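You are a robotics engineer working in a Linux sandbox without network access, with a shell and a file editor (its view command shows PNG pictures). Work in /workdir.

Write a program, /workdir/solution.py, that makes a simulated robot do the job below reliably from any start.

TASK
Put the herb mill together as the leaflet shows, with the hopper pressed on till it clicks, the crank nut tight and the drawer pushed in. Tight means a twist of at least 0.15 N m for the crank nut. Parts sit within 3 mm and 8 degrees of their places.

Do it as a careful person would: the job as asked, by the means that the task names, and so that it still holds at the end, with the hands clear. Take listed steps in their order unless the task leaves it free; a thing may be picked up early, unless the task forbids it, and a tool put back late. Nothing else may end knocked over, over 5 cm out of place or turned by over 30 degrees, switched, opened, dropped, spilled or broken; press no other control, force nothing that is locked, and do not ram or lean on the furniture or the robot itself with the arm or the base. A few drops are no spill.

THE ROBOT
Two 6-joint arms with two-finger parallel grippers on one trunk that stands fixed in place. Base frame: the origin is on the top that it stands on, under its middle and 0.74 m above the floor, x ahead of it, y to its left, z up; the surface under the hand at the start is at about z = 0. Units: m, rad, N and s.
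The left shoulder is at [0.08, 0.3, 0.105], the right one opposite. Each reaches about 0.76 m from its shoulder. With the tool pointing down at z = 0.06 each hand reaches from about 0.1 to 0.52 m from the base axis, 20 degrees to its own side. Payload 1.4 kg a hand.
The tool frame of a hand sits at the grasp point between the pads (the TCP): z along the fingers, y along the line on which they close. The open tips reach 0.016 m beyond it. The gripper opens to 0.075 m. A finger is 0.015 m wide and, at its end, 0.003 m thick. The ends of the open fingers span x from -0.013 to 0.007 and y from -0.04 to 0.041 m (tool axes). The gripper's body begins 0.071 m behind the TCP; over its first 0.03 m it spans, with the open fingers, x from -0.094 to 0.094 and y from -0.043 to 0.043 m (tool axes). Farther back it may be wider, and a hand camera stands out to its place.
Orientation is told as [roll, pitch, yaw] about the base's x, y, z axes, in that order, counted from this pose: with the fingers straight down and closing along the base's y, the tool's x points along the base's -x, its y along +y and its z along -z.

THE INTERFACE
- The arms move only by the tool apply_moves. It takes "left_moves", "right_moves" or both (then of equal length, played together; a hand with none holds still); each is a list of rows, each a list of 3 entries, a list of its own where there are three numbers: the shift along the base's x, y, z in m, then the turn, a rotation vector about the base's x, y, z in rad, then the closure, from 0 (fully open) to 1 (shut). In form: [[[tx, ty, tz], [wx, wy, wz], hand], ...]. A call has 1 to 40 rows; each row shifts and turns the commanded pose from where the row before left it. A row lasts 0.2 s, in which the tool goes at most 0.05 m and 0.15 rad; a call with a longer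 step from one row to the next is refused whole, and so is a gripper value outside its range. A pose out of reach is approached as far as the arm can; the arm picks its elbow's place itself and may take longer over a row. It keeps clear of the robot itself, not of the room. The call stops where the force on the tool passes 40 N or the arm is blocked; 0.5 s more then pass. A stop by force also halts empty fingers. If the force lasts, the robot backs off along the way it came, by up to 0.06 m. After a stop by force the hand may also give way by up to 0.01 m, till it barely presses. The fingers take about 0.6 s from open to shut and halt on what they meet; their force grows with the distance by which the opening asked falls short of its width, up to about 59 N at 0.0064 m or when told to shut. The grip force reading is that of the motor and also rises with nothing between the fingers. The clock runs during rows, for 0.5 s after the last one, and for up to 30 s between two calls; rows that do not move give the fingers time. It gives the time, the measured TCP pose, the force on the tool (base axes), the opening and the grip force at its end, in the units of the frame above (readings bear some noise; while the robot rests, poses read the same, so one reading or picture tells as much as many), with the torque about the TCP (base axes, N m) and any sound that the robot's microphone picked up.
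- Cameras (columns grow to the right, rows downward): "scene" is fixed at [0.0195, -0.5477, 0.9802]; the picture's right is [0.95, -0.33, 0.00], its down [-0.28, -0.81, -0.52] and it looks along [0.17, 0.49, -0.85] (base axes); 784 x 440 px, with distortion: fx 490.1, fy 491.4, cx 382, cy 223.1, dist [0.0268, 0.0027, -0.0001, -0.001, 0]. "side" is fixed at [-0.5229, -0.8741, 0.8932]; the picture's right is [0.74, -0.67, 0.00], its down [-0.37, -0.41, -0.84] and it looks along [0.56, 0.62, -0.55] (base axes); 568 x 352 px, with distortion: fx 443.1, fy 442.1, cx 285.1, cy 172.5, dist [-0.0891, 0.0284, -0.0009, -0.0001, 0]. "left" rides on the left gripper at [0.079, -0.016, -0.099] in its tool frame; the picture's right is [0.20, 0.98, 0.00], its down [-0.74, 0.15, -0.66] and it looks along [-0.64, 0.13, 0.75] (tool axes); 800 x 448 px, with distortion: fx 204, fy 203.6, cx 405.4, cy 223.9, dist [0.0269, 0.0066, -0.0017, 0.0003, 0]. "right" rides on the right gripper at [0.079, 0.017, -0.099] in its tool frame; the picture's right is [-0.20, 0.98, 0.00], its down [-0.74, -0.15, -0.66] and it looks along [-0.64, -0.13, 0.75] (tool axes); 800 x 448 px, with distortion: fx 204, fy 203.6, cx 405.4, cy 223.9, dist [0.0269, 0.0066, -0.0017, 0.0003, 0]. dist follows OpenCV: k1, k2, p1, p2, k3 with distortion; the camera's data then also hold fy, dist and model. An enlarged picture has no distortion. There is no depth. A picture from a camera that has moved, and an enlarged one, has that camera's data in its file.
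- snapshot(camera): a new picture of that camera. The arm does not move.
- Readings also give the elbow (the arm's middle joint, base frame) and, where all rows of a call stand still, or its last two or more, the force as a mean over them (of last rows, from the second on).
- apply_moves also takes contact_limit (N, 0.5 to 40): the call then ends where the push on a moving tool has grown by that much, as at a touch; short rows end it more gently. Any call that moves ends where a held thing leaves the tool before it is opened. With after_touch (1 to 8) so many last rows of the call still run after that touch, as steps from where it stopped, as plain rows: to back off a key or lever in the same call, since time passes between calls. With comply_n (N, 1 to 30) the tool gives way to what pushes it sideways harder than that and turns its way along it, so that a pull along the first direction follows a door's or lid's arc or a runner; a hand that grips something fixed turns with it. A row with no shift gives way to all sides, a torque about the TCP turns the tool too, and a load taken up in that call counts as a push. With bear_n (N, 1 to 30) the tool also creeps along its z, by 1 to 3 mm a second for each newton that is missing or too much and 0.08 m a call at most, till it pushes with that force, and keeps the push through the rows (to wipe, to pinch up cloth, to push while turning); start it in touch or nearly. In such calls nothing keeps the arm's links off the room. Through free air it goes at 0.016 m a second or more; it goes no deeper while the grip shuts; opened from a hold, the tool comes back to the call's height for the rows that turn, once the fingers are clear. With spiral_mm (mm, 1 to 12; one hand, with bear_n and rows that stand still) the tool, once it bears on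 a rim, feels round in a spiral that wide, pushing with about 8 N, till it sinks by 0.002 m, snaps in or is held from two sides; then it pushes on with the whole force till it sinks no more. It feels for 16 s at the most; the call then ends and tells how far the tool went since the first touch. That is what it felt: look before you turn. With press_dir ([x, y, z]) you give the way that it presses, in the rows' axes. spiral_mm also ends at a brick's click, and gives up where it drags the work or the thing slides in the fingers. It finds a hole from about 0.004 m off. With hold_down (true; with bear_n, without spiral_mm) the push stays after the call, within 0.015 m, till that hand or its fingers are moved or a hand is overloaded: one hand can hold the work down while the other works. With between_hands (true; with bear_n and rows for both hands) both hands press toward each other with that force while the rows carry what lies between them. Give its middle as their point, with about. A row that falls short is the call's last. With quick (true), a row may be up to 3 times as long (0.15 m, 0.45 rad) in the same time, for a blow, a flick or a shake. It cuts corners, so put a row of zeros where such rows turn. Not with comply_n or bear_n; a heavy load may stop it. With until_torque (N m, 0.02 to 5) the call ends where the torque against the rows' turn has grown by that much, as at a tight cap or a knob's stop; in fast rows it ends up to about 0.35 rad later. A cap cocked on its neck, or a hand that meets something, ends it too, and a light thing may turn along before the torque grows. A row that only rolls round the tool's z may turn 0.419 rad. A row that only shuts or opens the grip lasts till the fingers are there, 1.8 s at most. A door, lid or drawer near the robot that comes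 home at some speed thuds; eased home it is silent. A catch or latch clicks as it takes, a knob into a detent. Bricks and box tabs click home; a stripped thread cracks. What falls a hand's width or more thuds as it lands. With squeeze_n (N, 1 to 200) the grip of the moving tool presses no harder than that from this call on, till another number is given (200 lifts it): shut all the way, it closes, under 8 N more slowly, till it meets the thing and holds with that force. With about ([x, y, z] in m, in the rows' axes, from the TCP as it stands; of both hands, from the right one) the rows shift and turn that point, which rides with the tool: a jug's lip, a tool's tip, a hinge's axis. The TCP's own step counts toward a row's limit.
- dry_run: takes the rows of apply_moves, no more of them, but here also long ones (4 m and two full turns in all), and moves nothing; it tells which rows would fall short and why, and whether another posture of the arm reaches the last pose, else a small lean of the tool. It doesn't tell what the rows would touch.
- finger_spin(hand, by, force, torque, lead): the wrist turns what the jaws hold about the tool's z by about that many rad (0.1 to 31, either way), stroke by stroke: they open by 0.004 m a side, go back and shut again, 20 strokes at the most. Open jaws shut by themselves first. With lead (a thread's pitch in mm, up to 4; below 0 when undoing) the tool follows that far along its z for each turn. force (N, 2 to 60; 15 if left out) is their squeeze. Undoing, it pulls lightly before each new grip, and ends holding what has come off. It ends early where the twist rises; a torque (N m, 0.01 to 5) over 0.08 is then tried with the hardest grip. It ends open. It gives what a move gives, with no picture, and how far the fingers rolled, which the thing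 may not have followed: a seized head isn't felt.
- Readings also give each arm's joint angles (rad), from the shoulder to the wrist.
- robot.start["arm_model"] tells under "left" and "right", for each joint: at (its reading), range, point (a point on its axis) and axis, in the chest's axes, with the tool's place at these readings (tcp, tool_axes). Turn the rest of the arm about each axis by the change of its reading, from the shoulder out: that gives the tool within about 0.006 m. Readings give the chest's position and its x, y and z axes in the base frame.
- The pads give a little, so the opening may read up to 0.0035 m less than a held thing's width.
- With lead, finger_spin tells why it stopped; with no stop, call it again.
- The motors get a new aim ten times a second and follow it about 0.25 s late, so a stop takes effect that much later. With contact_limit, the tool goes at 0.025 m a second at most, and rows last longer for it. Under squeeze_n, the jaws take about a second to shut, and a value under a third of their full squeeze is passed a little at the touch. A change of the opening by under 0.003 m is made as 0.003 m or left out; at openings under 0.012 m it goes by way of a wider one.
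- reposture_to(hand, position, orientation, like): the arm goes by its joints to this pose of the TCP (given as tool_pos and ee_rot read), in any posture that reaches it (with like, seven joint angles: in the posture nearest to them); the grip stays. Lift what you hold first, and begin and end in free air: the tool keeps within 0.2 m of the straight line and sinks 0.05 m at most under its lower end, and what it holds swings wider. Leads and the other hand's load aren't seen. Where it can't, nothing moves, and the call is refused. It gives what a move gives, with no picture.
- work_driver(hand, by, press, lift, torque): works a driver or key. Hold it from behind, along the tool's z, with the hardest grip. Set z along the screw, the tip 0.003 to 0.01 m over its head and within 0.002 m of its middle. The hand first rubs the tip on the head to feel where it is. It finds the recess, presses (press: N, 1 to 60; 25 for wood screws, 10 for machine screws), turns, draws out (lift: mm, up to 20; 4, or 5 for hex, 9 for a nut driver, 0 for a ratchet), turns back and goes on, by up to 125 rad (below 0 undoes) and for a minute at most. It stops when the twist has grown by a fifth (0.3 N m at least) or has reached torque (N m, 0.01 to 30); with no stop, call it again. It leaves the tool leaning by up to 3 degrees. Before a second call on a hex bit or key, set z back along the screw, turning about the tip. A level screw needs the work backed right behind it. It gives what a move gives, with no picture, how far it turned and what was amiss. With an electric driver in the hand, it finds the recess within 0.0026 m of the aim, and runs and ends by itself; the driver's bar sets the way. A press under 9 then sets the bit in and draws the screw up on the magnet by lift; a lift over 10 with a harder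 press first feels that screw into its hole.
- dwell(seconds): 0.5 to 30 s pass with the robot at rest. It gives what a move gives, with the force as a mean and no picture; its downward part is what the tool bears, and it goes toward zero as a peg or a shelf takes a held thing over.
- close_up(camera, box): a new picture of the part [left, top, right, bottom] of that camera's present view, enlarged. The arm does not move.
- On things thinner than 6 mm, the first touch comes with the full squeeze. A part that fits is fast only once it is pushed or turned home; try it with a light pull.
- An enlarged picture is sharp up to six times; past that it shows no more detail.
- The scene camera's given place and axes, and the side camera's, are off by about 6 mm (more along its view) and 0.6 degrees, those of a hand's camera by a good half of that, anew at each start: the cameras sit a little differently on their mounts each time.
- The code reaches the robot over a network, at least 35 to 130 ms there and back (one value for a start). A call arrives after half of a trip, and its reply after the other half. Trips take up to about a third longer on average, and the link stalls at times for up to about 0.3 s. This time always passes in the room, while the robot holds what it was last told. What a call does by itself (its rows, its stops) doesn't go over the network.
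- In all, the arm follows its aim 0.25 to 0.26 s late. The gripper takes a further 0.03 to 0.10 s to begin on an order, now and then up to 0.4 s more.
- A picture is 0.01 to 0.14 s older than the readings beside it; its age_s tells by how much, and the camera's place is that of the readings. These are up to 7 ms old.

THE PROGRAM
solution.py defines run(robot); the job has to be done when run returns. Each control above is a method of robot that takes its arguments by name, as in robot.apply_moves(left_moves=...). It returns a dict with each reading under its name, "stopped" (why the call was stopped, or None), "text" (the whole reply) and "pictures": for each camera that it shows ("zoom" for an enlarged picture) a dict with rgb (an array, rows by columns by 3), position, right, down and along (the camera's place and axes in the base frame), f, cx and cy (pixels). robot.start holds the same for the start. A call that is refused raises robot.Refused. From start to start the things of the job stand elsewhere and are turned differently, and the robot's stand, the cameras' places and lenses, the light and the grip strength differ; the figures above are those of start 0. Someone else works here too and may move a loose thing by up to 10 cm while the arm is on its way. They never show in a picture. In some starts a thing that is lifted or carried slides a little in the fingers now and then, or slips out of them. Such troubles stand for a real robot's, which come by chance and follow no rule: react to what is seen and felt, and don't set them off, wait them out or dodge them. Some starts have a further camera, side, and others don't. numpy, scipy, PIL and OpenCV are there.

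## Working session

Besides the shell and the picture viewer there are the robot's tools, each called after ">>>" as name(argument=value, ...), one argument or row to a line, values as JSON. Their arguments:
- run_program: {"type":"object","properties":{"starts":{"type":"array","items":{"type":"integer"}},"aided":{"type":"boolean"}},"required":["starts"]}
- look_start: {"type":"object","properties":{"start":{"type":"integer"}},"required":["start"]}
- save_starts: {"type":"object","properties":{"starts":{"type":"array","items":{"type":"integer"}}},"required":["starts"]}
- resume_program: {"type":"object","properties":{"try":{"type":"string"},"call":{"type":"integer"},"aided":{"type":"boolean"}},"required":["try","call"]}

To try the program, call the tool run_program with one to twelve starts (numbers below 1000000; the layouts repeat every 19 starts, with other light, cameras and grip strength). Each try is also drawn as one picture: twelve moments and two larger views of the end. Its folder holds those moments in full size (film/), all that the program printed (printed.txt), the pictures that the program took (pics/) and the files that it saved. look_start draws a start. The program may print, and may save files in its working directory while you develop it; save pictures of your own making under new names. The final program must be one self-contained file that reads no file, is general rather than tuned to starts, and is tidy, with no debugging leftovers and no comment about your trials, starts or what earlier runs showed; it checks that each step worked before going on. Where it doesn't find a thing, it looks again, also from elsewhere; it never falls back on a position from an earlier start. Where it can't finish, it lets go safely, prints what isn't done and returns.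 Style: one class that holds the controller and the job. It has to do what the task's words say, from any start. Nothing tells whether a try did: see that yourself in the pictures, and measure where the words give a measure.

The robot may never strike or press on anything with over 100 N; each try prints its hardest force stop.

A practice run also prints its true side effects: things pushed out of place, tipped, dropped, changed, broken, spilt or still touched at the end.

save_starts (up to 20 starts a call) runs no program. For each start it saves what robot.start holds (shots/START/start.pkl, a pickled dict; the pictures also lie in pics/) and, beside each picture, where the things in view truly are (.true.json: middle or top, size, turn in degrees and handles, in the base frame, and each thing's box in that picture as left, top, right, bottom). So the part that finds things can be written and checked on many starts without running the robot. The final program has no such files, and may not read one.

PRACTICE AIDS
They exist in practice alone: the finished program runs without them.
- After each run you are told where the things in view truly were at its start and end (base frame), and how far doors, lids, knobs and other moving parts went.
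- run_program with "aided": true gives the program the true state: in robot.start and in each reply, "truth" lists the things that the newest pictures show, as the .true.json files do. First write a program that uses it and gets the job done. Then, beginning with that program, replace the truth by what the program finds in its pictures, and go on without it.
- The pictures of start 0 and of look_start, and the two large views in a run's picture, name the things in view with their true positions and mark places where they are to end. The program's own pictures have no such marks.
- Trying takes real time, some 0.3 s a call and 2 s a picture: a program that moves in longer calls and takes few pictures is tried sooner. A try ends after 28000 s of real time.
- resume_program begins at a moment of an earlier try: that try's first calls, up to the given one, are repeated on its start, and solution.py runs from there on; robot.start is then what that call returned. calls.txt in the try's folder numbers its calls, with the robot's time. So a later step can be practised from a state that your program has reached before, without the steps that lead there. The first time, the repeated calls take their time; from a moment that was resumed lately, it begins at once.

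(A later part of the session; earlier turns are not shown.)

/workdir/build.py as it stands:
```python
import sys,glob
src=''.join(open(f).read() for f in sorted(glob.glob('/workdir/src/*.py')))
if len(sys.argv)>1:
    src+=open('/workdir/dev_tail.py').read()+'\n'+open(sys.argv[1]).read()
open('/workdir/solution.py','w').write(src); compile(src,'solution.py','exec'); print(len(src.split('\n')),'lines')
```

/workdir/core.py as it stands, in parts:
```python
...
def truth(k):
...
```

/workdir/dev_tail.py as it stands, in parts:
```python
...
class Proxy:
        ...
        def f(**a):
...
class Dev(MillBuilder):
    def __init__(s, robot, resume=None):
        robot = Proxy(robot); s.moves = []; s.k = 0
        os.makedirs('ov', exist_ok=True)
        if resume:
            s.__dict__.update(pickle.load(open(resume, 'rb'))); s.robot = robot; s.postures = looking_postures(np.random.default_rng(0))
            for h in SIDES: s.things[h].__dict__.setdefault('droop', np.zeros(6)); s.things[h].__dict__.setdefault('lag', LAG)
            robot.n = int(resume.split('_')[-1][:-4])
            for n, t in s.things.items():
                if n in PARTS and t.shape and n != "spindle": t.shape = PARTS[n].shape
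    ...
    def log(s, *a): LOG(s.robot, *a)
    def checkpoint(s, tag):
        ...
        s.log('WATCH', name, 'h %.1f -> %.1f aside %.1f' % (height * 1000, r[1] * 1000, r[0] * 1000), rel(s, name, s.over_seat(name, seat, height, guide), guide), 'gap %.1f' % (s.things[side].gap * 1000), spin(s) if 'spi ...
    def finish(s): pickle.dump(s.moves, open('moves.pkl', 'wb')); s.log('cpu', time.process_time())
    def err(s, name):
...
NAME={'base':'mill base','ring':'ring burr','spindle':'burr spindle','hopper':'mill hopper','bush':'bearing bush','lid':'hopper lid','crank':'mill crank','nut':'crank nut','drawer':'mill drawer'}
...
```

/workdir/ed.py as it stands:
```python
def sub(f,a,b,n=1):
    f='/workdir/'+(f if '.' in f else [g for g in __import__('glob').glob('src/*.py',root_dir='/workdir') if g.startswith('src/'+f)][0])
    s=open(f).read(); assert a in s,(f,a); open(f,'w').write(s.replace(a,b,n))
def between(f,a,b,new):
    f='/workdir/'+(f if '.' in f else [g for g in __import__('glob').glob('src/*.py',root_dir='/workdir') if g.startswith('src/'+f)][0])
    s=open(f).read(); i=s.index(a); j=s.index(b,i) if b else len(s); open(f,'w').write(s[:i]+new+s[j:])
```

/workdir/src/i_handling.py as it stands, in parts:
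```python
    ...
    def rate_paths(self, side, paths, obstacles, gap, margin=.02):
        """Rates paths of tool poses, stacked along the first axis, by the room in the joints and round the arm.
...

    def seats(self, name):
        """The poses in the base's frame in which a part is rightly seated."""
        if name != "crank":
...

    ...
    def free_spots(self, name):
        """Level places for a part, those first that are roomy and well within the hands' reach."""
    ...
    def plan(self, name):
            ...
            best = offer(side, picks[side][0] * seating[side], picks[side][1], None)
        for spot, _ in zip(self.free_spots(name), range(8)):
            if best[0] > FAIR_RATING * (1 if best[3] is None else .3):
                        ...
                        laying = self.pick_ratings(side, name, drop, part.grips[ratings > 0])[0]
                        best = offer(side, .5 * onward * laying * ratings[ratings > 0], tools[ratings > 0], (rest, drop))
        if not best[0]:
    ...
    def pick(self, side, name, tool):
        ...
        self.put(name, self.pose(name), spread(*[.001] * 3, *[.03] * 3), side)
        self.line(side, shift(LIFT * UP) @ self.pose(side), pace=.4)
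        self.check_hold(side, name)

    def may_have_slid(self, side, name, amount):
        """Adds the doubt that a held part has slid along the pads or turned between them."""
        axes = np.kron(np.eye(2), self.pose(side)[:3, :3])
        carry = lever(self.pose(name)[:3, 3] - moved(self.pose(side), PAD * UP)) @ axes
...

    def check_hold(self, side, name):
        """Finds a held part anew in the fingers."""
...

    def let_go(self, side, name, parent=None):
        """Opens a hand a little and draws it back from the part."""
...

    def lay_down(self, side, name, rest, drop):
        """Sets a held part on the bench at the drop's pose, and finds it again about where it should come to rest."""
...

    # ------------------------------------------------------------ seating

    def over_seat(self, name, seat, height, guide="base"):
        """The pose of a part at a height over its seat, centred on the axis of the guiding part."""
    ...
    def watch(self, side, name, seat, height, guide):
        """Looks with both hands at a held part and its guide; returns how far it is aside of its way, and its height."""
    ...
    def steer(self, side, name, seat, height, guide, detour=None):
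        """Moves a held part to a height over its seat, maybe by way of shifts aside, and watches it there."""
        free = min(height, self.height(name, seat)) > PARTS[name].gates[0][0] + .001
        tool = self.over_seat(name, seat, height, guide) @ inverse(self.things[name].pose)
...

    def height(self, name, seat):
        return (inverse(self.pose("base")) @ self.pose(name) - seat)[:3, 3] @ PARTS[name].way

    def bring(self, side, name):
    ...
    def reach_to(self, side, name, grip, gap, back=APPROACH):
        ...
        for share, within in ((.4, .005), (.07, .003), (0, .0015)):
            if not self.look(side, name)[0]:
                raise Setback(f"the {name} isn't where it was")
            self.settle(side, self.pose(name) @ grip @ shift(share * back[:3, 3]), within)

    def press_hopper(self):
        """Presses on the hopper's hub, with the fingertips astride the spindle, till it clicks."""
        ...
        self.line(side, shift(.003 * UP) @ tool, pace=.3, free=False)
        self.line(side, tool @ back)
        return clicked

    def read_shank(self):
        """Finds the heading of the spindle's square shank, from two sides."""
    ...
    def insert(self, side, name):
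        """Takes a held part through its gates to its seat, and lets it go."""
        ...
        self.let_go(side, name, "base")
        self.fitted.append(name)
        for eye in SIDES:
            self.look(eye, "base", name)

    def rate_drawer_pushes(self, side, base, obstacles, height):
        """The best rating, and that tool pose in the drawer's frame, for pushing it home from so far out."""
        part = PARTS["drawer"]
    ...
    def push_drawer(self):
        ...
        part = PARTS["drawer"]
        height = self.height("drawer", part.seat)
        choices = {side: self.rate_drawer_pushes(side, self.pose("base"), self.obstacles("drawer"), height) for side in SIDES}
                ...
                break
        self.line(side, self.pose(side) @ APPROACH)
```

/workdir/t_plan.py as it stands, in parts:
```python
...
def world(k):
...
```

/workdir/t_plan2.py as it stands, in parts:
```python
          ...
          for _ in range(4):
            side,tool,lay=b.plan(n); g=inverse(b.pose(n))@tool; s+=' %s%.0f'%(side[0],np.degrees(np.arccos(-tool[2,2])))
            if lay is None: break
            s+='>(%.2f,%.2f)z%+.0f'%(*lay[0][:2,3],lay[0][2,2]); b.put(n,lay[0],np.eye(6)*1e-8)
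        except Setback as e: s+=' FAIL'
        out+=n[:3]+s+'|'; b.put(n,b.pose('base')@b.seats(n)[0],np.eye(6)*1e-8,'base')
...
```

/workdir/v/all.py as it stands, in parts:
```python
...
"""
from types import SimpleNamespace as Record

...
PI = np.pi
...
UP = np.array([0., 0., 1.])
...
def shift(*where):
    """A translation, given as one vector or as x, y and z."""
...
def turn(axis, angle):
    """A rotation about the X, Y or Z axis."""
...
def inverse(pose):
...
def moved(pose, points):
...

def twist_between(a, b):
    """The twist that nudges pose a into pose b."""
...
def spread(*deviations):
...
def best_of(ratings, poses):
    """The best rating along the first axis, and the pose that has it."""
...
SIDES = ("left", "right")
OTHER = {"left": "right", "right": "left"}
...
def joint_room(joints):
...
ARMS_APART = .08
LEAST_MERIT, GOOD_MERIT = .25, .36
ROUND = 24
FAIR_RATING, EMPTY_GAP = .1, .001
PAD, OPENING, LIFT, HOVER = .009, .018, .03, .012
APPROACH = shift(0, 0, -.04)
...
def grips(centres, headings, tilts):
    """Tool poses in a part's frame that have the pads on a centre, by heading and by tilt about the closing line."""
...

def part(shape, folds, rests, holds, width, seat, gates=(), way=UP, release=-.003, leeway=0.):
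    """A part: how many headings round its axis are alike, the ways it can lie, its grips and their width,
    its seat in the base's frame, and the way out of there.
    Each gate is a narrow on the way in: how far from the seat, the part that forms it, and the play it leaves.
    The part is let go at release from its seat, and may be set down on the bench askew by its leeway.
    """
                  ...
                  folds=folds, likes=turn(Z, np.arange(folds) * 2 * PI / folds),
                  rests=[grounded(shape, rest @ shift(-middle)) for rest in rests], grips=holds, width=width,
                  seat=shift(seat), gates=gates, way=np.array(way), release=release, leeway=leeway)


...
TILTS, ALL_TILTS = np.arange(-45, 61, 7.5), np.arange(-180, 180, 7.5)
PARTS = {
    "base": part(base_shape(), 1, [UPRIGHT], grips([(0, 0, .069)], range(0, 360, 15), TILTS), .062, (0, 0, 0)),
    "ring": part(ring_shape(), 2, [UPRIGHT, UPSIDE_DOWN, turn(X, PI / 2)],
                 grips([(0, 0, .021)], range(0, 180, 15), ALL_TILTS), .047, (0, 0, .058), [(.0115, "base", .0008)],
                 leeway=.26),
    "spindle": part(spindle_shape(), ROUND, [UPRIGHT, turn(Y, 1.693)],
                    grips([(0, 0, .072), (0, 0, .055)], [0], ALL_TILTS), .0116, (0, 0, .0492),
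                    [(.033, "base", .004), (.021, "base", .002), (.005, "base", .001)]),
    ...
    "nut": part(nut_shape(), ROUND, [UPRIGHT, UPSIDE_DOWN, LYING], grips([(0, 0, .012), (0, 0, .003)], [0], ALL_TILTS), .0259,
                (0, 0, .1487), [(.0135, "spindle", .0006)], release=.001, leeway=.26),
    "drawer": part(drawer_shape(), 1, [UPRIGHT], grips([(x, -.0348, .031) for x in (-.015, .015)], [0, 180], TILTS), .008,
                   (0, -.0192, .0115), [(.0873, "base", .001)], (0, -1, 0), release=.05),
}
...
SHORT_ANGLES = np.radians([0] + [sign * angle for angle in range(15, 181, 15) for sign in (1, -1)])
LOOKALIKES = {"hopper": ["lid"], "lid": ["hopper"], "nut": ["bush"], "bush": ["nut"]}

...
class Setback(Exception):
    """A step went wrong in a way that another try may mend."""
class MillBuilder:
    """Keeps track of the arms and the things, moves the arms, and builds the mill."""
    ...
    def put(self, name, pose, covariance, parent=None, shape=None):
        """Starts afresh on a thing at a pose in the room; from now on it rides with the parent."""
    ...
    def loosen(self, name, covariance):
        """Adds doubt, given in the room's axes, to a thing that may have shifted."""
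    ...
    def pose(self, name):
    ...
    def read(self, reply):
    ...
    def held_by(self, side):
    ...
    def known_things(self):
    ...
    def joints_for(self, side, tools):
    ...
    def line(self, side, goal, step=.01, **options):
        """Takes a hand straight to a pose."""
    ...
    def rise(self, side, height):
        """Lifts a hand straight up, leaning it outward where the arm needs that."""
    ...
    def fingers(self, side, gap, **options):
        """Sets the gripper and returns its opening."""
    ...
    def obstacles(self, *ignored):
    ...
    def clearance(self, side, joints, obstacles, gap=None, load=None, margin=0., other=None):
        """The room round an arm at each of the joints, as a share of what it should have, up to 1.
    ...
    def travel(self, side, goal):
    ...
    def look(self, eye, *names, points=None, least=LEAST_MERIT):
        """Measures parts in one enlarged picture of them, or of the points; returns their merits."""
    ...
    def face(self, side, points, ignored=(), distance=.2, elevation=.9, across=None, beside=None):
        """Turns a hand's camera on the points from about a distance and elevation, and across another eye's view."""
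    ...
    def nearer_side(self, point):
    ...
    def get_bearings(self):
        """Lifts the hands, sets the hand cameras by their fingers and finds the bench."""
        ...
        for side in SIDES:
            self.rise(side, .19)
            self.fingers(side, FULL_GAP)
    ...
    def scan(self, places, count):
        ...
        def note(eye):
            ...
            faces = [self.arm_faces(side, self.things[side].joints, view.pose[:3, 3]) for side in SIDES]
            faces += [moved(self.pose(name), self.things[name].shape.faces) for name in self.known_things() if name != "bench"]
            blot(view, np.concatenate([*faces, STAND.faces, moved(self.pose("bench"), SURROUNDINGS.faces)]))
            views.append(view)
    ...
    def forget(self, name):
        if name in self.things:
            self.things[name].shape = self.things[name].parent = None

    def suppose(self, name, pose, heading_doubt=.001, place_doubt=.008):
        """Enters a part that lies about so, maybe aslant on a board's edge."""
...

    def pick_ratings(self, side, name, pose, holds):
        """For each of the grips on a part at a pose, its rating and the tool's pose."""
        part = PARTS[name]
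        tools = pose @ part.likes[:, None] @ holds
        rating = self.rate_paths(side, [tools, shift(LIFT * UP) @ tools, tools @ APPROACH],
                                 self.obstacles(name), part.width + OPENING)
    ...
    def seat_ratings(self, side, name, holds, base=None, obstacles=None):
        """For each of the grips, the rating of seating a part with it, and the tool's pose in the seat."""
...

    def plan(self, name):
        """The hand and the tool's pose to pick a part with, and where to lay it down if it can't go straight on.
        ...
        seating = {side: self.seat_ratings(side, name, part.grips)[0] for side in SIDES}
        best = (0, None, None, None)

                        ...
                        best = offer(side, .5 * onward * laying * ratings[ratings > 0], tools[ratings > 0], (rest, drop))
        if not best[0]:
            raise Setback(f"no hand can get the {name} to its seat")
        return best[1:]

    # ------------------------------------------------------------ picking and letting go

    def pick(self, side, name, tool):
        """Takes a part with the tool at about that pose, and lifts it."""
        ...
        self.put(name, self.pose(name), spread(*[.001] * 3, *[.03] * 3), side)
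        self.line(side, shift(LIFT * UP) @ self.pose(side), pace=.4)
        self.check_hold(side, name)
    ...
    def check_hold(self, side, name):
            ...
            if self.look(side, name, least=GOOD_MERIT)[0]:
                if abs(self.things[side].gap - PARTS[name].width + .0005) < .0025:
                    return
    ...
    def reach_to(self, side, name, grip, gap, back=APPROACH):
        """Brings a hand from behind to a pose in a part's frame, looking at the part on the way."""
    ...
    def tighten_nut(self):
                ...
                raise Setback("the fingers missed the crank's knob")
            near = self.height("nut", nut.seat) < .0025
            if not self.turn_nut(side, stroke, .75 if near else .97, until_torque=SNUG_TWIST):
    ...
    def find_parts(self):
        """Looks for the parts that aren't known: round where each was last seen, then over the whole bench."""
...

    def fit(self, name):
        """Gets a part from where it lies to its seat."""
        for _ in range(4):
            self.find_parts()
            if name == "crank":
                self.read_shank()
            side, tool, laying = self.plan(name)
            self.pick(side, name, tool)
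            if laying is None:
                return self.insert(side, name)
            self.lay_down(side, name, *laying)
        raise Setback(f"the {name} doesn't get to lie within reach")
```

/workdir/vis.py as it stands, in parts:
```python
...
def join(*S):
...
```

```bash
cd /workdir; cat > t_tmp.py <<'E'
from t_plan import *
k,n=10,'spindle'
b=world(k); P=b.pose(n); part=PARTS[n]; side='left'
print([ (t['name'],t['centre'],t['size'],t.get('yaw')) for t in truth(k) if t['name'] not in NAME.values()])
for zs in (.04,.055,.072,.082):
 for d in (0,.003,.005):
  G=grips([(0,0,zs)],[0],ALL_TILTS)@shift(0,0,-d)
  tools=(P@turn(Z,np.arange(48)*PI/24)[:,None]@G).reshape(-1,4,4)
  J=[b.joints_for(side,t) for t in (tools,shift(LIFT*UP)@tools,tools@APPROACH)]
  jr=np.min([joint_room(j) for j in J],0); good=jr>0.02
  cg=b.clearance(side,J[0][good],[],part.width+OPENING); co=[b.clearance(side,j[good],b.obstacles(n),part.width+OPENING,margin=m) for j,m in zip(J,(0,0,.02))]
  own=b.clearance(side,J[0][good],[(P,part.shape)],part.width+OPENING)
  i=np.argmax(np.minimum(np.min(co,0),own)); T=tools[good][i]
  print(zs,d,'jr %.2f'%jr[good][i],'ground %.2f'%cg[i],'all',np.round([x[i] for x in co],2).tolist(),'own %.2f'%own[i],'tilt %.0f'%np.degrees(np.arccos(-T[2,2])),'roll %.0f'%np.degrees(np.arcsin(T[2,1])), np.round(J[0][good][i],2))
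E
python3 t_tmp.py
```

```text
[('parts board', [0.376, 0.162, 0.009], [0.3, 0.33, 0.018], -91.0), ('parts board', [0.364, -0.418, 0.004], [0.3, 0.33, 0.008], -91.0), ('leaflet', [0.631, -0.133, 0.133], [0.42, 0.193, 0.265], -91.0)]
0.04 0 jr 0.71 ground -0.24 all [-0.97, -0.78, -1.0] own -0.24 tilt 43 roll 22 [-0.36  0.8   1.28  0.31  0.04  0.64]
0.04 0.003 jr 0.72 ground 0.45 all [-0.91, -0.73, -0.91] own 0.45 tilt 43 roll 22 [-0.36  0.79  1.29  0.31  0.04  0.64]
0.04 0.005 jr 0.73 ground 0.55 all [-0.92, -0.7, -0.85] own 0.55 tilt 43 roll 22 [-0.36  0.79  1.3   0.31  0.04  0.64]
0.055 0 jr 0.59 ground -0.69 all [-1.05, -0.49, -0.14] own -0.69 tilt 37 roll 22 [-0.37  0.84  1.17  0.49 -0.04  0.63]
0.055 0.003 jr 0.75 ground -0.49 all [-0.78, -0.43, 0.13] own -0.49 tilt 42 roll 30 [-0.41  0.79  1.31  0.33 -0.17  0.65]
0.055 0.005 jr 0.75 ground -0.02 all [-0.76, -0.28, 0.2] own -0.02 tilt 42 roll 30 [-0.41  0.78  1.32  0.33 -0.17  0.65]
0.072 0 jr 0.21 ground -0.64 all [-1.04, -0.0, 0.74] own -0.64 tilt 27 roll 15 [-0.34  0.98  0.85  0.85 -0.    0.61]
0.072 0.003 jr 0.46 ground -0.40 all [-0.85, 0.14, 0.55] own -0.40 tilt 31 roll 22 [-0.38  0.88  1.06  0.67 -0.13  0.61]
0.072 0.005 jr 0.64 ground -0.45 all [-0.55, -0.21, 0.78] own -0.45 tilt 37 roll 30 [-0.42  0.82  1.22  0.5  -0.25  0.62]
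0.082 0 jr 0.42 ground -0.57 all [-0.86, -0.1, 0.04] own -0.57 tilt 30 roll 7 [-0.26  0.89  1.02  0.73  0.21  0.63]
0.082 0.003 jr 0.19 ground -0.57 all [-0.72, -0.11, 0.11] own -0.57 tilt 27 roll 22 [-0.39  1.    0.83  0.89 -0.21  0.58]
0.082 0.005 jr 0.19 ground -0.01 all [-0.71, -0.09, 0.15] own -0.01 tilt 27 roll 22 [-0.39  0.99  0.83  0.89 -0.21  0.58]
```

```bash
cd /workdir; sed -i 's/for zs in (.04,.055,.072,.082)/for zs in (.093,.1,.106)/; s/for d in (0,.003,.005)/for d in (0,.002,.004)/' t_tmp.py; python3 t_tmp.py
```

```text
[('parts board', [0.376, 0.162, 0.009], [0.3, 0.33, 0.018], -91.0), ('parts board', [0.364, -0.418, 0.004], [0.3, 0.33, 0.008], -91.0), ('leaflet', [0.631, -0.133, 0.133], [0.42, 0.193, 0.265], -91.0)]
0.093 0 jr 0.17 ground -0.83 all [-0.83, 0.56, 0.84] own -0.83 tilt 23 roll 7 [-0.28  0.99  0.82  0.95  0.12  0.63]
0.093 0.002 jr 0.17 ground -0.26 all [-0.64, 0.65, 0.92] own -0.26 tilt 23 roll 7 [-0.28  0.98  0.82  0.95  0.12  0.63]
0.093 0.004 jr 0.17 ground 0.31 all [-0.57, 0.74, 1.0] own 0.31 tilt 23 roll 7 [-0.28  0.98  0.82  0.95  0.12  0.63]
0.1 0 jr 0.26 ground -1.10 all [-1.1, 0.56, 0.78] own -1.10 tilt 23 roll 7 [-0.27  0.95  0.89  0.92  0.13  0.64]
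0.1 0.002 jr 0.26 ground -0.53 all [-0.6, 0.64, 0.86] own -0.53 tilt 23 roll 7 [-0.27  0.95  0.89  0.92  0.13  0.64]
0.1 0.004 jr 0.13 ground -0.36 all [-0.36, 0.46, 1.0] own -0.36 tilt 21 roll 15 [-0.33  1.    0.79  0.99 -0.08  0.61]
0.106 0 jr 0.65 ground -0.98 all [-1.2, -0.62, -1.22] own -0.98 tilt 37 roll 0 [-0.17  0.8   1.23  0.61  0.43  0.65]
0.106 0.002 jr 0.32 ground -0.76 all [-0.76, 0.6, 0.8] own -0.76 tilt 23 roll 7 [-0.26  0.92  0.94  0.89  0.13  0.65]
0.106 0.004 jr 0.32 ground -0.18 all [-0.59, 0.68, 0.89] own -0.18 tilt 23 roll 7 [-0.26  0.92  0.95  0.9   0.13  0.65]
```

```bash
cd /workdir; python3 - <<'E'
from ed import *
sub('e','def part(shape, folds, rests, holds, width, seat,','def part(shape, folds, rests, holds, widths, seat,')
sub('e','its grips and their width,','its grips and their widths,')
sub('e','''grips=holds, width=width,
                  seat=shift(seat),''','''grips=holds,
                  widths=np.array(widths), width=np.max(widths),
                  seat=shift(seat),''')
sub('e','grips([(0, 0, .072), (0, 0, .055)], [0], ALL_TILTS), .0116','grips([(0, 0, .072), (0, 0, .055)], [0], ALL_TILTS) @ shift(-.002 * UP), .0116')
sub('e','''grips([(x, -.0348, .031) for x in (-.015, .015)], [0, 180], TILTS), .008,
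''','''
                   np.vstack([grips([(x, -.0348, .031) for x in (-.015, .015)], [0, 180], TILTS),
                              grips([(x, y, .024) for x in (-.0332, .0332) for y in (-.016, -.003, .03)], [90, 270], TILTS)]),
                   (.004, .008),
''')
sub('e','LOOKALIKES =','SKEWS = (0, .3, -.3, .55, -.55)\nLOOKALIKES =')
sub('a','def twist_between','''def swivelled(pose, point, angle):
    """The pose turned about the vertical through a point."""
    return shift(point) @ turn(Z, angle) @ shift(-point) @ pose


def twist_between''')
sub('i','''    def pick_ratings(self, side, name, pose, holds):
        """For each of the grips on a part at a pose, its rating and the tool's pose."""
        part = PARTS[name]
        tools = pose @ part.likes[:, None] @ holds
''','''    def pick_ratings(self, side, name, pose, holds, skew=0.):
        """For each of the grips on a part at a pose, its rating and the tool's pose, which may be turned askew."""
        part = PARTS[name]
        tools = pose @ part.likes[:, None] @ holds
        tools = swivelled(tools, moved(tools, PAD * UP), skew)
''')
between('i','    def plan(self, name):','        best = (0, None','''    def plan(self, name, skew):
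        """The hand and the tool's pose to pick a part with, and where to lay it down if it can't go straight on.

        Where no single laying lets it be seated afterwards, one that turns it more upright will do.
        """
        part, pose = PARTS[name], self.pose(name)
        picks = {side: self.pick_ratings(side, name, pose, part.grips, skew) for side in SIDES}
        if not any(ratings.any() for ratings, _ in picks.values()):
            return None
        seating = {side: self.seat_ratings(side, name, part.grips)[0] for side in SIDES}
''')
sub('i','''        if not best[0]:
            raise Setback(f"no hand can get the {name} to its seat")
        return best[1:]
''','''        return best[1:] if best[0] else None
''')
between('i','    def pick(self','        self.line(side, shift(LIFT','''    def pick(self, side, name, tool, skew):
        """Takes a part with the tool at about that pose, and lifts it. A skew grip swivels it into line."""
        self.reach_to(side, name, inverse(self.pose(name)) @ tool, PARTS[name].width + OPENING)
        self.fingers(side, 0)
        pose = swivelled(self.pose(name), moved(self.pose(side), PAD * UP), skew)
        self.put(name, pose, spread(*[.001] * 3, *[.03] * 3) * (1 + 10 * abs(skew)), side)
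''')
sub('i','if abs(self.things[side].gap - PARTS[name].width + .0005) < .0025:','if np.abs(self.things[side].gap - PARTS[name].widths + .0005).min() < .0025:')
sub('k','''            side, tool, laying = self.plan(name)
            self.pick(side, name, tool)
''','''            for skew in SKEWS:
                if plan := self.plan(name, skew):
                    break
            else:
                raise Setback(f"no hand can get the {name} to its seat")
            side, tool, laying = plan
            self.pick(side, name, tool, skew)
''')
sub('t_plan2.py',"side,tool,lay=b.plan(n);","skew,(side,tool,lay)=next(((k,p) for k in SKEWS if (p:=b.plan(n,k))),(0,[None]*3)); assert side; s+=' skew%.1f'%skew if skew else '';")
sub('t_plan2.py',"except Setback","except AssertionError")
E
(python3 t_plan2.py 0 1 2 3 4 5 6 7 8 9 > /tmp/a.txt 2>&1 &) ; python3 t_plan2.py 10 11 12 13 14 15 16 17 18 > /tmp/b.txt 2>&1; sleep 8; cat /tmp/a.txt /tmp/b.txt
```

```text
0 yaw -59 r0 0.89 turn 0 |rin r15|spi r23|hop r38|bus l38|lid r30|cra l30|nut r30|dra l0>(0.16,-0.05)z+1 r8| 4s
1 yaw -107 r0 0.91 turn 0 |rin r15|spi l38|hop r45|bus r38|lid r24|cra r23>(0.14,-0.03)z+1 r30|nut r30|dra r30| 3s
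2 yaw 36 r0 0.89 turn 0 |rin l15|spi l15|hop l30|bus r15>(0.16,0.01)z+0 r30|lid l23|cra r30|nut r30|dra l18>(0.26,-0.16)z+1 r30| 5s
3 yaw 2 r0 0.89 turn 0 |rin l15|spi l15|hop l30|bus l38|lid l29|cra l23|nut l38|dra l12>(0.26,-0.06)z+1 r30| 3s
4 yaw -22 r0 0.89 turn 0 |rin l11|spi r23|hop l38|bus r30|lid r30|cra r30|nut r30|dra r38| 3s
5 yaw 94 r0 0.80 turn 0 |rin l15|spi l23|hop l28|bus r30>(0.32,0.17)z+0 l23|lid r30|cra r23>(0.11,-0.11)z+1 r30|nut l30|dra l15| 9s
6 yaw -114 r0 0.89 turn 0 |rin l15|spi l23|hop l28|bus r38|lid r30|cra r30|nut r30|dra l0| 3s
7 yaw 52 r0 0.88 turn 0 |rin l15|spi r30|hop l38|bus r23|lid r21|cra r11|nut r30|dra l0>(0.17,0.08)z+1 r30| 3s
8 yaw 127 r0 0.88 turn 0 |rin l15|spi r23|hop l30|bus r30|lid l23|cra r30|nut r30|dra l8| 2s
10 yaw -165 r0 0.89 turn 0 |rin r15|spi skew0.6 l37|hop l38|bus r38|lid r23|cra r23|nut r30|dra l8| 3s
11 yaw -91 r0 0.90 turn 0 |rin l15|spi l23|hop l38|bus r38|lid l30|cra r38|nut r30|dra l30| 3s
12 yaw -18 r0 0.89 turn 0 |rin l15|spi l23|hop l30|bus r38>(0.29,-0.12)z+0 r30|lid r30|cra l30|nut l38|dra l22| 6s
13 yaw -88 r0 0.87 turn 0 |rin l15|spi l15|hop l30|bus l38|lid l23|cra r15>(0.25,0.08)z+1 l23|nut l30|dra l8| 3s
14 yaw 61 r0 0.85 turn 0 |rin l23|spi l38>(0.14,0.02)z-0 r30|hop l30|bus r38|lid r34|cra r15>(0.18,-0.06)z+1 l23|nut r30|dra r24| 4s
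15 yaw 146 r0 0.89 turn 0 |rin l3|spi l23|hop l30|bus l38|lid r30|cra l38|nut r30|dra l8| 3s
16 yaw 74 r0 0.00 turn -45 |rin l15|spi l15|hop l30|bus r38|lid r38|cra r38|nut r38|dra l8| 1s
17 yaw 77 r0 0.00 turn -45 |rin l15|spi l23|hop l30|bus r38|lid l30|cra r32|nut l30|dra l0>(0.18,0.01)z+1 r30| 2s
18 yaw 103 r0 0.00 turn 29 |rin l15|spi l15|hop l30|bus l38|lid l37|cra r38|nut l38|dra l8| 2s
```

```bash
cd /workdir; python3 - <<'E'
from ed import *
sub('a','from types import SimpleNamespace as Record','from contextlib import suppress\nfrom functools import partial\nfrom itertools import islice\nfrom types import SimpleNamespace as Record')
sub('e','release=-.003, leeway=0.):','release=-.003, slack=.004, leeway=0.):')
sub('e','''    The part is let go at release from its seat, and may be set down on the bench askew by its leeway.''',
'''    The part is let go at release from its seat and should then be within slack of it. On the bench it may be
    set down aslant by its leeway.''')
sub('e','release=release, leeway=leeway)','release=release, slack=slack, leeway=leeway)')
sub('e','release=.001, leeway=.26','release=.001, slack=.0095, leeway=.26')
sub('e','release=.05)','release=.05, slack=.06)')
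sub('e','FAIR_RATING, EMPTY_GAP = .1, .001','FAIR_RATING, EMPTY_GAP = .1, .001\nCLEAR_HEIGHT, PATIENCE = .19, 6')
sub('h','self.rise(side, .19)','self.rise(side, CLEAR_HEIGHT)')
sub('k','self.rise(side, .19)','self.rise(side, CLEAR_HEIGHT)')
sub('h','''        if name in self.things:
            self.things[name].shape = self.things[name].parent = None
''','''        """Drops a part from the known things, but for where it was last."""
        thing = self.things[name]
        thing.pose, thing.parent, thing.shape = self.pose(name), None, None

    def confirm(self, name):
        """Looks at a part from two sides, and forgets it unless it is there."""
        points, across = moved(self.pose(name), PARTS[name].hull), None
        seen = False
        for side in sorted(SIDES, key=lambda side: side != self.nearer_side(points[0])):
            if self.face(side, points, [name, *self.fitted], across=across):
                across = self.pose(side + " camera")[:3, 3]
                seen |= self.look(side, name, least=GOOD_MERIT)[0] > 0
        if not seen:
            self.forget(name)
''')
between('i','    def pick_ratings','    def seats','''    def reach_ratings(self, side, name, tools):
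        """Rates tool poses for taking a part up or setting it down."""
        return self.rate_paths(side, [tools, shift(LIFT * UP) @ tools, tools @ APPROACH],
                               self.obstacles(name), PARTS[name].width + OPENING)

    def pick_ratings(self, side, name, pose, holds, skew=0.):
        """For each of the grips on a part at a pose, its rating and the tool's pose, which may be turned askew."""
        part = PARTS[name]
        tools = pose @ part.likes[:, None] @ holds
        tools = swivelled(tools, moved(tools, PAD * UP), skew)
        rating = self.reach_ratings(side, name, tools)
        good = rating > 0
        rating[good] *= self.rate_paths(side, [tools[good], tools[good] @ APPROACH], [(pose, part.shape)],
                                        part.width + OPENING, 0) > 0
        return best_of(rating, tools)

''')
sub('i','for spot, _ in zip(self.free_spots(name), range(8)):','for spot in islice(self.free_spots(name), 8):')
sub('i','tools[ratings > 0], (rest, drop))','tools[ratings > 0], [(rest, [drop])])')
sub('i','''        self.line(side, shift(LIFT * UP) @ self.pose(side), pace=.4)
        self.check_hold(side, name)
''','''        if not self.withdraw(side, name):
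            self.line(side, shift(LIFT * UP) @ self.pose(side), pace=.4)
        self.check_hold(side, name)

    def withdraw(self, side, name):
        """If a held part is in the mill, takes it out the way it goes in."""
        if not self.in_mill(name):
            return False
        part = PARTS[name]
        out = self.pose("base")[:3, :3] @ part.way * (part.gates[0][0] + HOVER - self.height(name))
        self.line(side, shift(out) @ self.pose(side), pace=.3, free=False)
        return True
''')
between('i','    def check_hold','    def let_go','''    def find_held(self, side, name):
        """Finds a held part anew in the fingers; returns whether it is well in them."""
        gap = self.things[side].gap
        for amount in (.004, .012) if gap > EMPTY_GAP else ():
            self.may_have_slid(side, name, amount)
            if self.look(side, name, least=GOOD_MERIT)[0]:
                return np.abs(gap - PARTS[name].widths + .0005).min() < .0025
        return False

    def check_hold(self, side, name):
        if not self.find_held(side, name):
            raise Setback(f"the {name} isn't well in the hand")

''')
between('i','    def lay_down','    # ------------------------------------------------------------ seating','''    def lay_down(self, side, name, layings):
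        """Sets a held part on the bench in the best of the ways, and finds it again where it should come to rest."""
        rests, drops = map(np.array, zip(*[(rest, drop) for rest, drops in layings for drop in drops]))
        drops, grip = drops @ PARTS[name].likes[:, None], inverse(self.things[name].pose)
        ratings, drops = best_of(self.reach_ratings(side, name, drops @ grip), drops)
        if not ratings.any():
            raise Setback(f"the {name} can't be laid down with this grip")
        rest, drop = rests[ratings.argmax()], drops[ratings.argmax()]
        self.travel(side, self.joints_for(side, shift(LIFT * UP) @ drop @ grip))
        self.find_held(side, name)
        for height in (.006, -.003):
            self.line(side, shift(height * UP) @ drop @ inverse(self.things[name].pose), pace=.3, free=False)
        self.let_go(side, name)
        self.suppose(name, rest, .1)
        if not self.look(side, name, least=GOOD_MERIT)[0]:
            self.forget(name)

''')
sub('i','''    def height(self, name, seat):
        return (inverse(self.pose("base")) @ self.pose(name) - seat)[:3, 3] @ PARTS[name].way
''','''    def height(self, name):
        """How far a part is from its seat, along its way in."""
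        return (inverse(self.pose("base")) @ self.pose(name) - PARTS[name].seat)[:3, 3] @ PARTS[name].way

    def in_mill(self, name):
        """Whether a part is in its seat or on the last stretch to it."""
        part, height = PARTS[name], self.height(name)
        aside = norm(self.over_seat(name, part.seat, height)[:3, 3] - self.pose(name)[:3, 3])
        return aside < .015 and -.015 < height < part.gates[0][0] + HOVER
''')
s=open('src/i_handling.py').read().replace('self.height(name, seat)','self.height(name)').replace('self.height("drawer", part.seat)','self.height("drawer")'); open('src/i_handling.py','w').write(s)
sub('j','self.height("nut", nut.seat)','self.height("nut")')
sub('i','''        self.check_hold(side, name)
        self.watch(side, name, seat, part.gates[0][0] + HOVER, part.gates[0][1])
''','''        self.check_hold(side, name)
        if not any(self.look(eye, "base")[0] for eye in (OTHER[side], side)):
            raise Setback("the base isn't where it was")
        self.watch(side, name, seat, part.gates[0][0] + HOVER, part.gates[0][1])
''')
sub('i','''            if not self.look(side, name)[0]:
                raise Setback(f"the {name} isn't where it was")
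''','''            if not self.look(side, name)[0]:
                if name not in self.fitted:
                    self.forget(name)
                raise Setback(f"the {name} isn't where it was")
''')
sub('i','''        self.line(side, tool @ back)
        return clicked
''','''        self.line(side, tool @ back)
        if not clicked:
            raise Setback("the hopper doesn't click")
''')
sub('i','''        self.fitted.append(name)
        for eye in SIDES:
            self.look(eye, "base", name)
''','''        for eye in SIDES:
            self.look(eye, "base", name)
        if self.height(name) > part.slack:
            self.confirm(name)
''')
sub('i','''                break
        self.line(side, self.pose(side) @ APPROACH)
''','''                break
        else:
            raise Setback("the drawer doesn't go home")
        self.line(side, self.pose(side) @ APPROACH)
''')
between('k','    def fit(self',None,'''    def fit(self, name):
        """Gets a part from where it lies to its seat."""
        for _ in range(5):
            if name in self.known_things() and self.in_mill(name) and self.height(name) < PARTS[name].slack:
                self.fitted.append(name)
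                return
            self.find_parts()
            if name == "crank":
                self.read_shank()
            for skew in SKEWS:
                if plan := self.plan(name, skew):
                    break
            else:
                self.forget(name)
                raise Setback(f"no hand can get the {name} to its seat")
            side, tool, layings = plan
            self.pick(side, name, tool, skew)
            if layings:
                self.lay_down(side, name, layings)
            else:
                self.insert(side, name)
        raise Setback(f"the {name} doesn't get to its seat")

    def free_hand(self, side):
        """Has a hand lay down what it holds, let go of anything else and draw back."""
        hand, name = self.things[side], self.held_by(side)
        if name and hand.gap > EMPTY_GAP:
            self.withdraw(side, name)
            spots = islice(self.free_spots(name), 6)
            self.lay_down(side, name, [laying for spot in spots for laying in self.layings(name, spot)])
        elif name and self.in_mill(name):
            fallen = shift(-self.height(name) * UP * PARTS[name].way) @ self.pose(name)
            self.put(name, fallen, spread(.002, .002, .008, .05, .05, .1), "base")
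        elif name:
            self.forget(name)
        if self.clearance(side, hand.joints[None], self.obstacles(), margin=.025)[0] < 1:
            self.fingers(side, hand.gap + OPENING / 2)
            with suppress(Setback):
                self.line(side, self.pose(side) @ APPROACH, free=False)
        self.rise(side, CLEAR_HEIGHT)

    def clear_hands(self):
        self.arms_apart = ARMS_APART
        for step in (self.free_hand, self.rest):
            for side in SIDES:
                with suppress(Setback, self.robot.Refused):
                    step(side)

    def take_stock(self):
        """Checks on the base, and on any part that was left on its way into the mill."""
        for name in PARTS:
            if name in self.known_things() and (name == "base" or name not in self.fitted and self.in_mill(name)):
                self.loosen(name, spread(.002, .002, 0, 0, 0, .02))
                self.confirm(name)

    def build(self):
        """Does the steps in the leaflet's order. After a setback it frees the hands, looks and tries again."""
        steps = [("find the bench", self.get_bearings), ("set up the base", self.set_up_base)]
        finish = {"hopper": ("press the hopper on", self.press_hopper), "nut": ("tighten the nut", self.tighten_nut),
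                  "drawer": ("push the drawer in", self.push_drawer)}
        for name in list(PARTS)[1:]:
            steps += [(f"fit the {name}", partial(self.fit, name))] + [finish[name]] * (name in finish) if name in finish else [(f"fit the {name}", partial(self.fit, name))]
        setbacks = 0
        while steps and setbacks < PATIENCE:
            title, step = steps[0]
            try:
                if setbacks:
                    self.take_stock()
                step()
                steps, setbacks = steps[1:], 0
            except (Setback, self.robot.Refused) as trouble:
                print(f"Trying to {title}: {trouble}.")
                setbacks += 1
                self.clear_hands()
        self.clear_hands()
        print("Not done: " + ", ".join(title for title, _ in steps) + "." if steps else "The mill is put together.")


def run(robot):
    MillBuilder(robot).build()
''')
sub('k','''            steps += [(f"fit the {name}", partial(self.fit, name))] + [finish[name]] * (name in finish) if name in finish else [(f"fit the {name}", partial(self.fit, name))]
''','''            steps.append((f"fit the {name}", partial(self.fit, name)))
            if name in finish:
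                steps.append(finish[name])
''')
sub('t_plan2.py',"s+='>(%.2f,%.2f)z%+.0f'","lay=lay[0]; s+='>(%.2f,%.2f)z%+.0f'")
E
grep -n "self.fitted" src/*.py
```

```text
src/f_state.py:15:        self.lenses, self.fitted, self.arms_apart = {}, ["base"], ARMS_APART
src/h_looking.py:168:            if self.face(side, points, [name, *self.fitted], across=across):
src/i_handling.py:202:        if "spindle" in self.fitted and not free:
src/i_handling.py:203:            lean = .004 if "bush" in self.fitted else .02
src/i_handling.py:227:        self.face(OTHER[side], moved(poses, part.hull).reshape(-1, 3), [name, *self.fitted], distance=.17, elevation=.45,
src/i_handling.py:259:                if name not in self.fitted:
src/k_job.py:72:                self.fitted.append(name)
src/k_job.py:119:            if name in self.known_things() and (name == "base" or name not in self.fitted and self.in_mill(name)):
```

```bash
cd /workdir; python3 - <<'E'
from ed import *
sub('h','''            faces += [moved(self.pose(name), self.things[name].shape.faces) for name in self.known_things() if name != "bench"]
''','''            known = self.known_things()
            faces += [moved(self.pose(name), self.things[name].shape.faces) for name in known
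                      if name != "bench" and self.things[name].parent in (None, *known)]
''')
sub('dev_tail.py','''    def finish(s):''','''    def plan(s, name, skew):
        t0 = time.process_time(); r = super().plan(name, skew)
        s.log('PLAN', name, 'skew', skew, 'err', s.err(name), r and (r[0], 'tilt %.0f' % np.degrees(np.arccos(-r[1][2, 2])), r[2] and (r[2][0][0][:3, 3] * 1000, 'z%.1f' % r[2][0][0][2, 2])), '%.0fs' % (time.process_time() - t0)); return r
    def step(s, what, *a):
        s.log('STEP', what, *a); s.checkpoint(what + ''.join(a))
        try: r = getattr(super(), what)(*a)
        except Exception as e:
            import traceback; s.log('SETBACK', what, *a, repr(e), [f.name for f in traceback.extract_tb(e.__traceback__)][1:]); raise
        s.log('END', what, *a, *(('h %.1f' % (s.height(a[0]) * 1000), s.err(a[0]), s.robot.truth.get(NAME[a[0]], {}).get('centre')) if a else ())); return r
    def fit(s, name): return s.step('fit', name)
    def press_hopper(s): return s.step('press_hopper')
    def tighten_nut(s): return s.step('tighten_nut')
    def push_drawer(s): return s.step('push_drawer')
    def set_up_base(s): return s.step('set_up_base')
    def free_hand(s, side): s.log('FREE', side, s.held_by(side), 'gap %.1f' % (s.things[side].gap * 1000)); return super().free_hand(side)
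    def find_held(s, side, name):
        r = super().find_held(side, name); s.log('HELD', name, r, 'gap %.1f' % (s.things[side].gap * 1000), s.err(name)); return r
    def turn_nut(s, side, stroke, *a, **k):
        r = super().turn_nut(side, stroke, *a, **k); s.log('NUT', len(stroke), k, r, 'h %.1f' % (s.height('nut') * 1000), s.robot.truth.get(NAME['nut'], {}).get('centre')); return r
    def finish(s):''')
sub('dev_tail.py',"s.log('cpu', time.process_time())","s.log('END cpu', time.process_time(), 'rss', __import__('resource').getrusage(0).ru_maxrss // 1024)")
sub('dev_tail.py',"robot.n = int(","s.__dict__.setdefault('arms_apart', ARMS_APART); robot.n = int(")
E
cat > exp/full.py <<'E'
def run(robot):
    b = Dev(robot)
    try: b.build()
    finally: b.finish()
E
cat > exp/drawer.py <<'E'
def run(robot):
    b = Dev(robot)
    try:
        b.get_bearings(); b.set_up_base(); b.fit('drawer'); b.push_drawer()
    except Setback as e: print(e)
    b.clear_hands(); b.finish()
E
python3 build.py exp/drawer.py; df -h /workdir | tail -1; du -sh runs; free -m
```

```text
2206 lines
/dev/vda        252G  3.2G   78G   4% /
1.6G	runs
               total        used        free      shared  buff/cache   available
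Mem:            3984         321        3638          13         248        3663
Swap:              0           0           0
```

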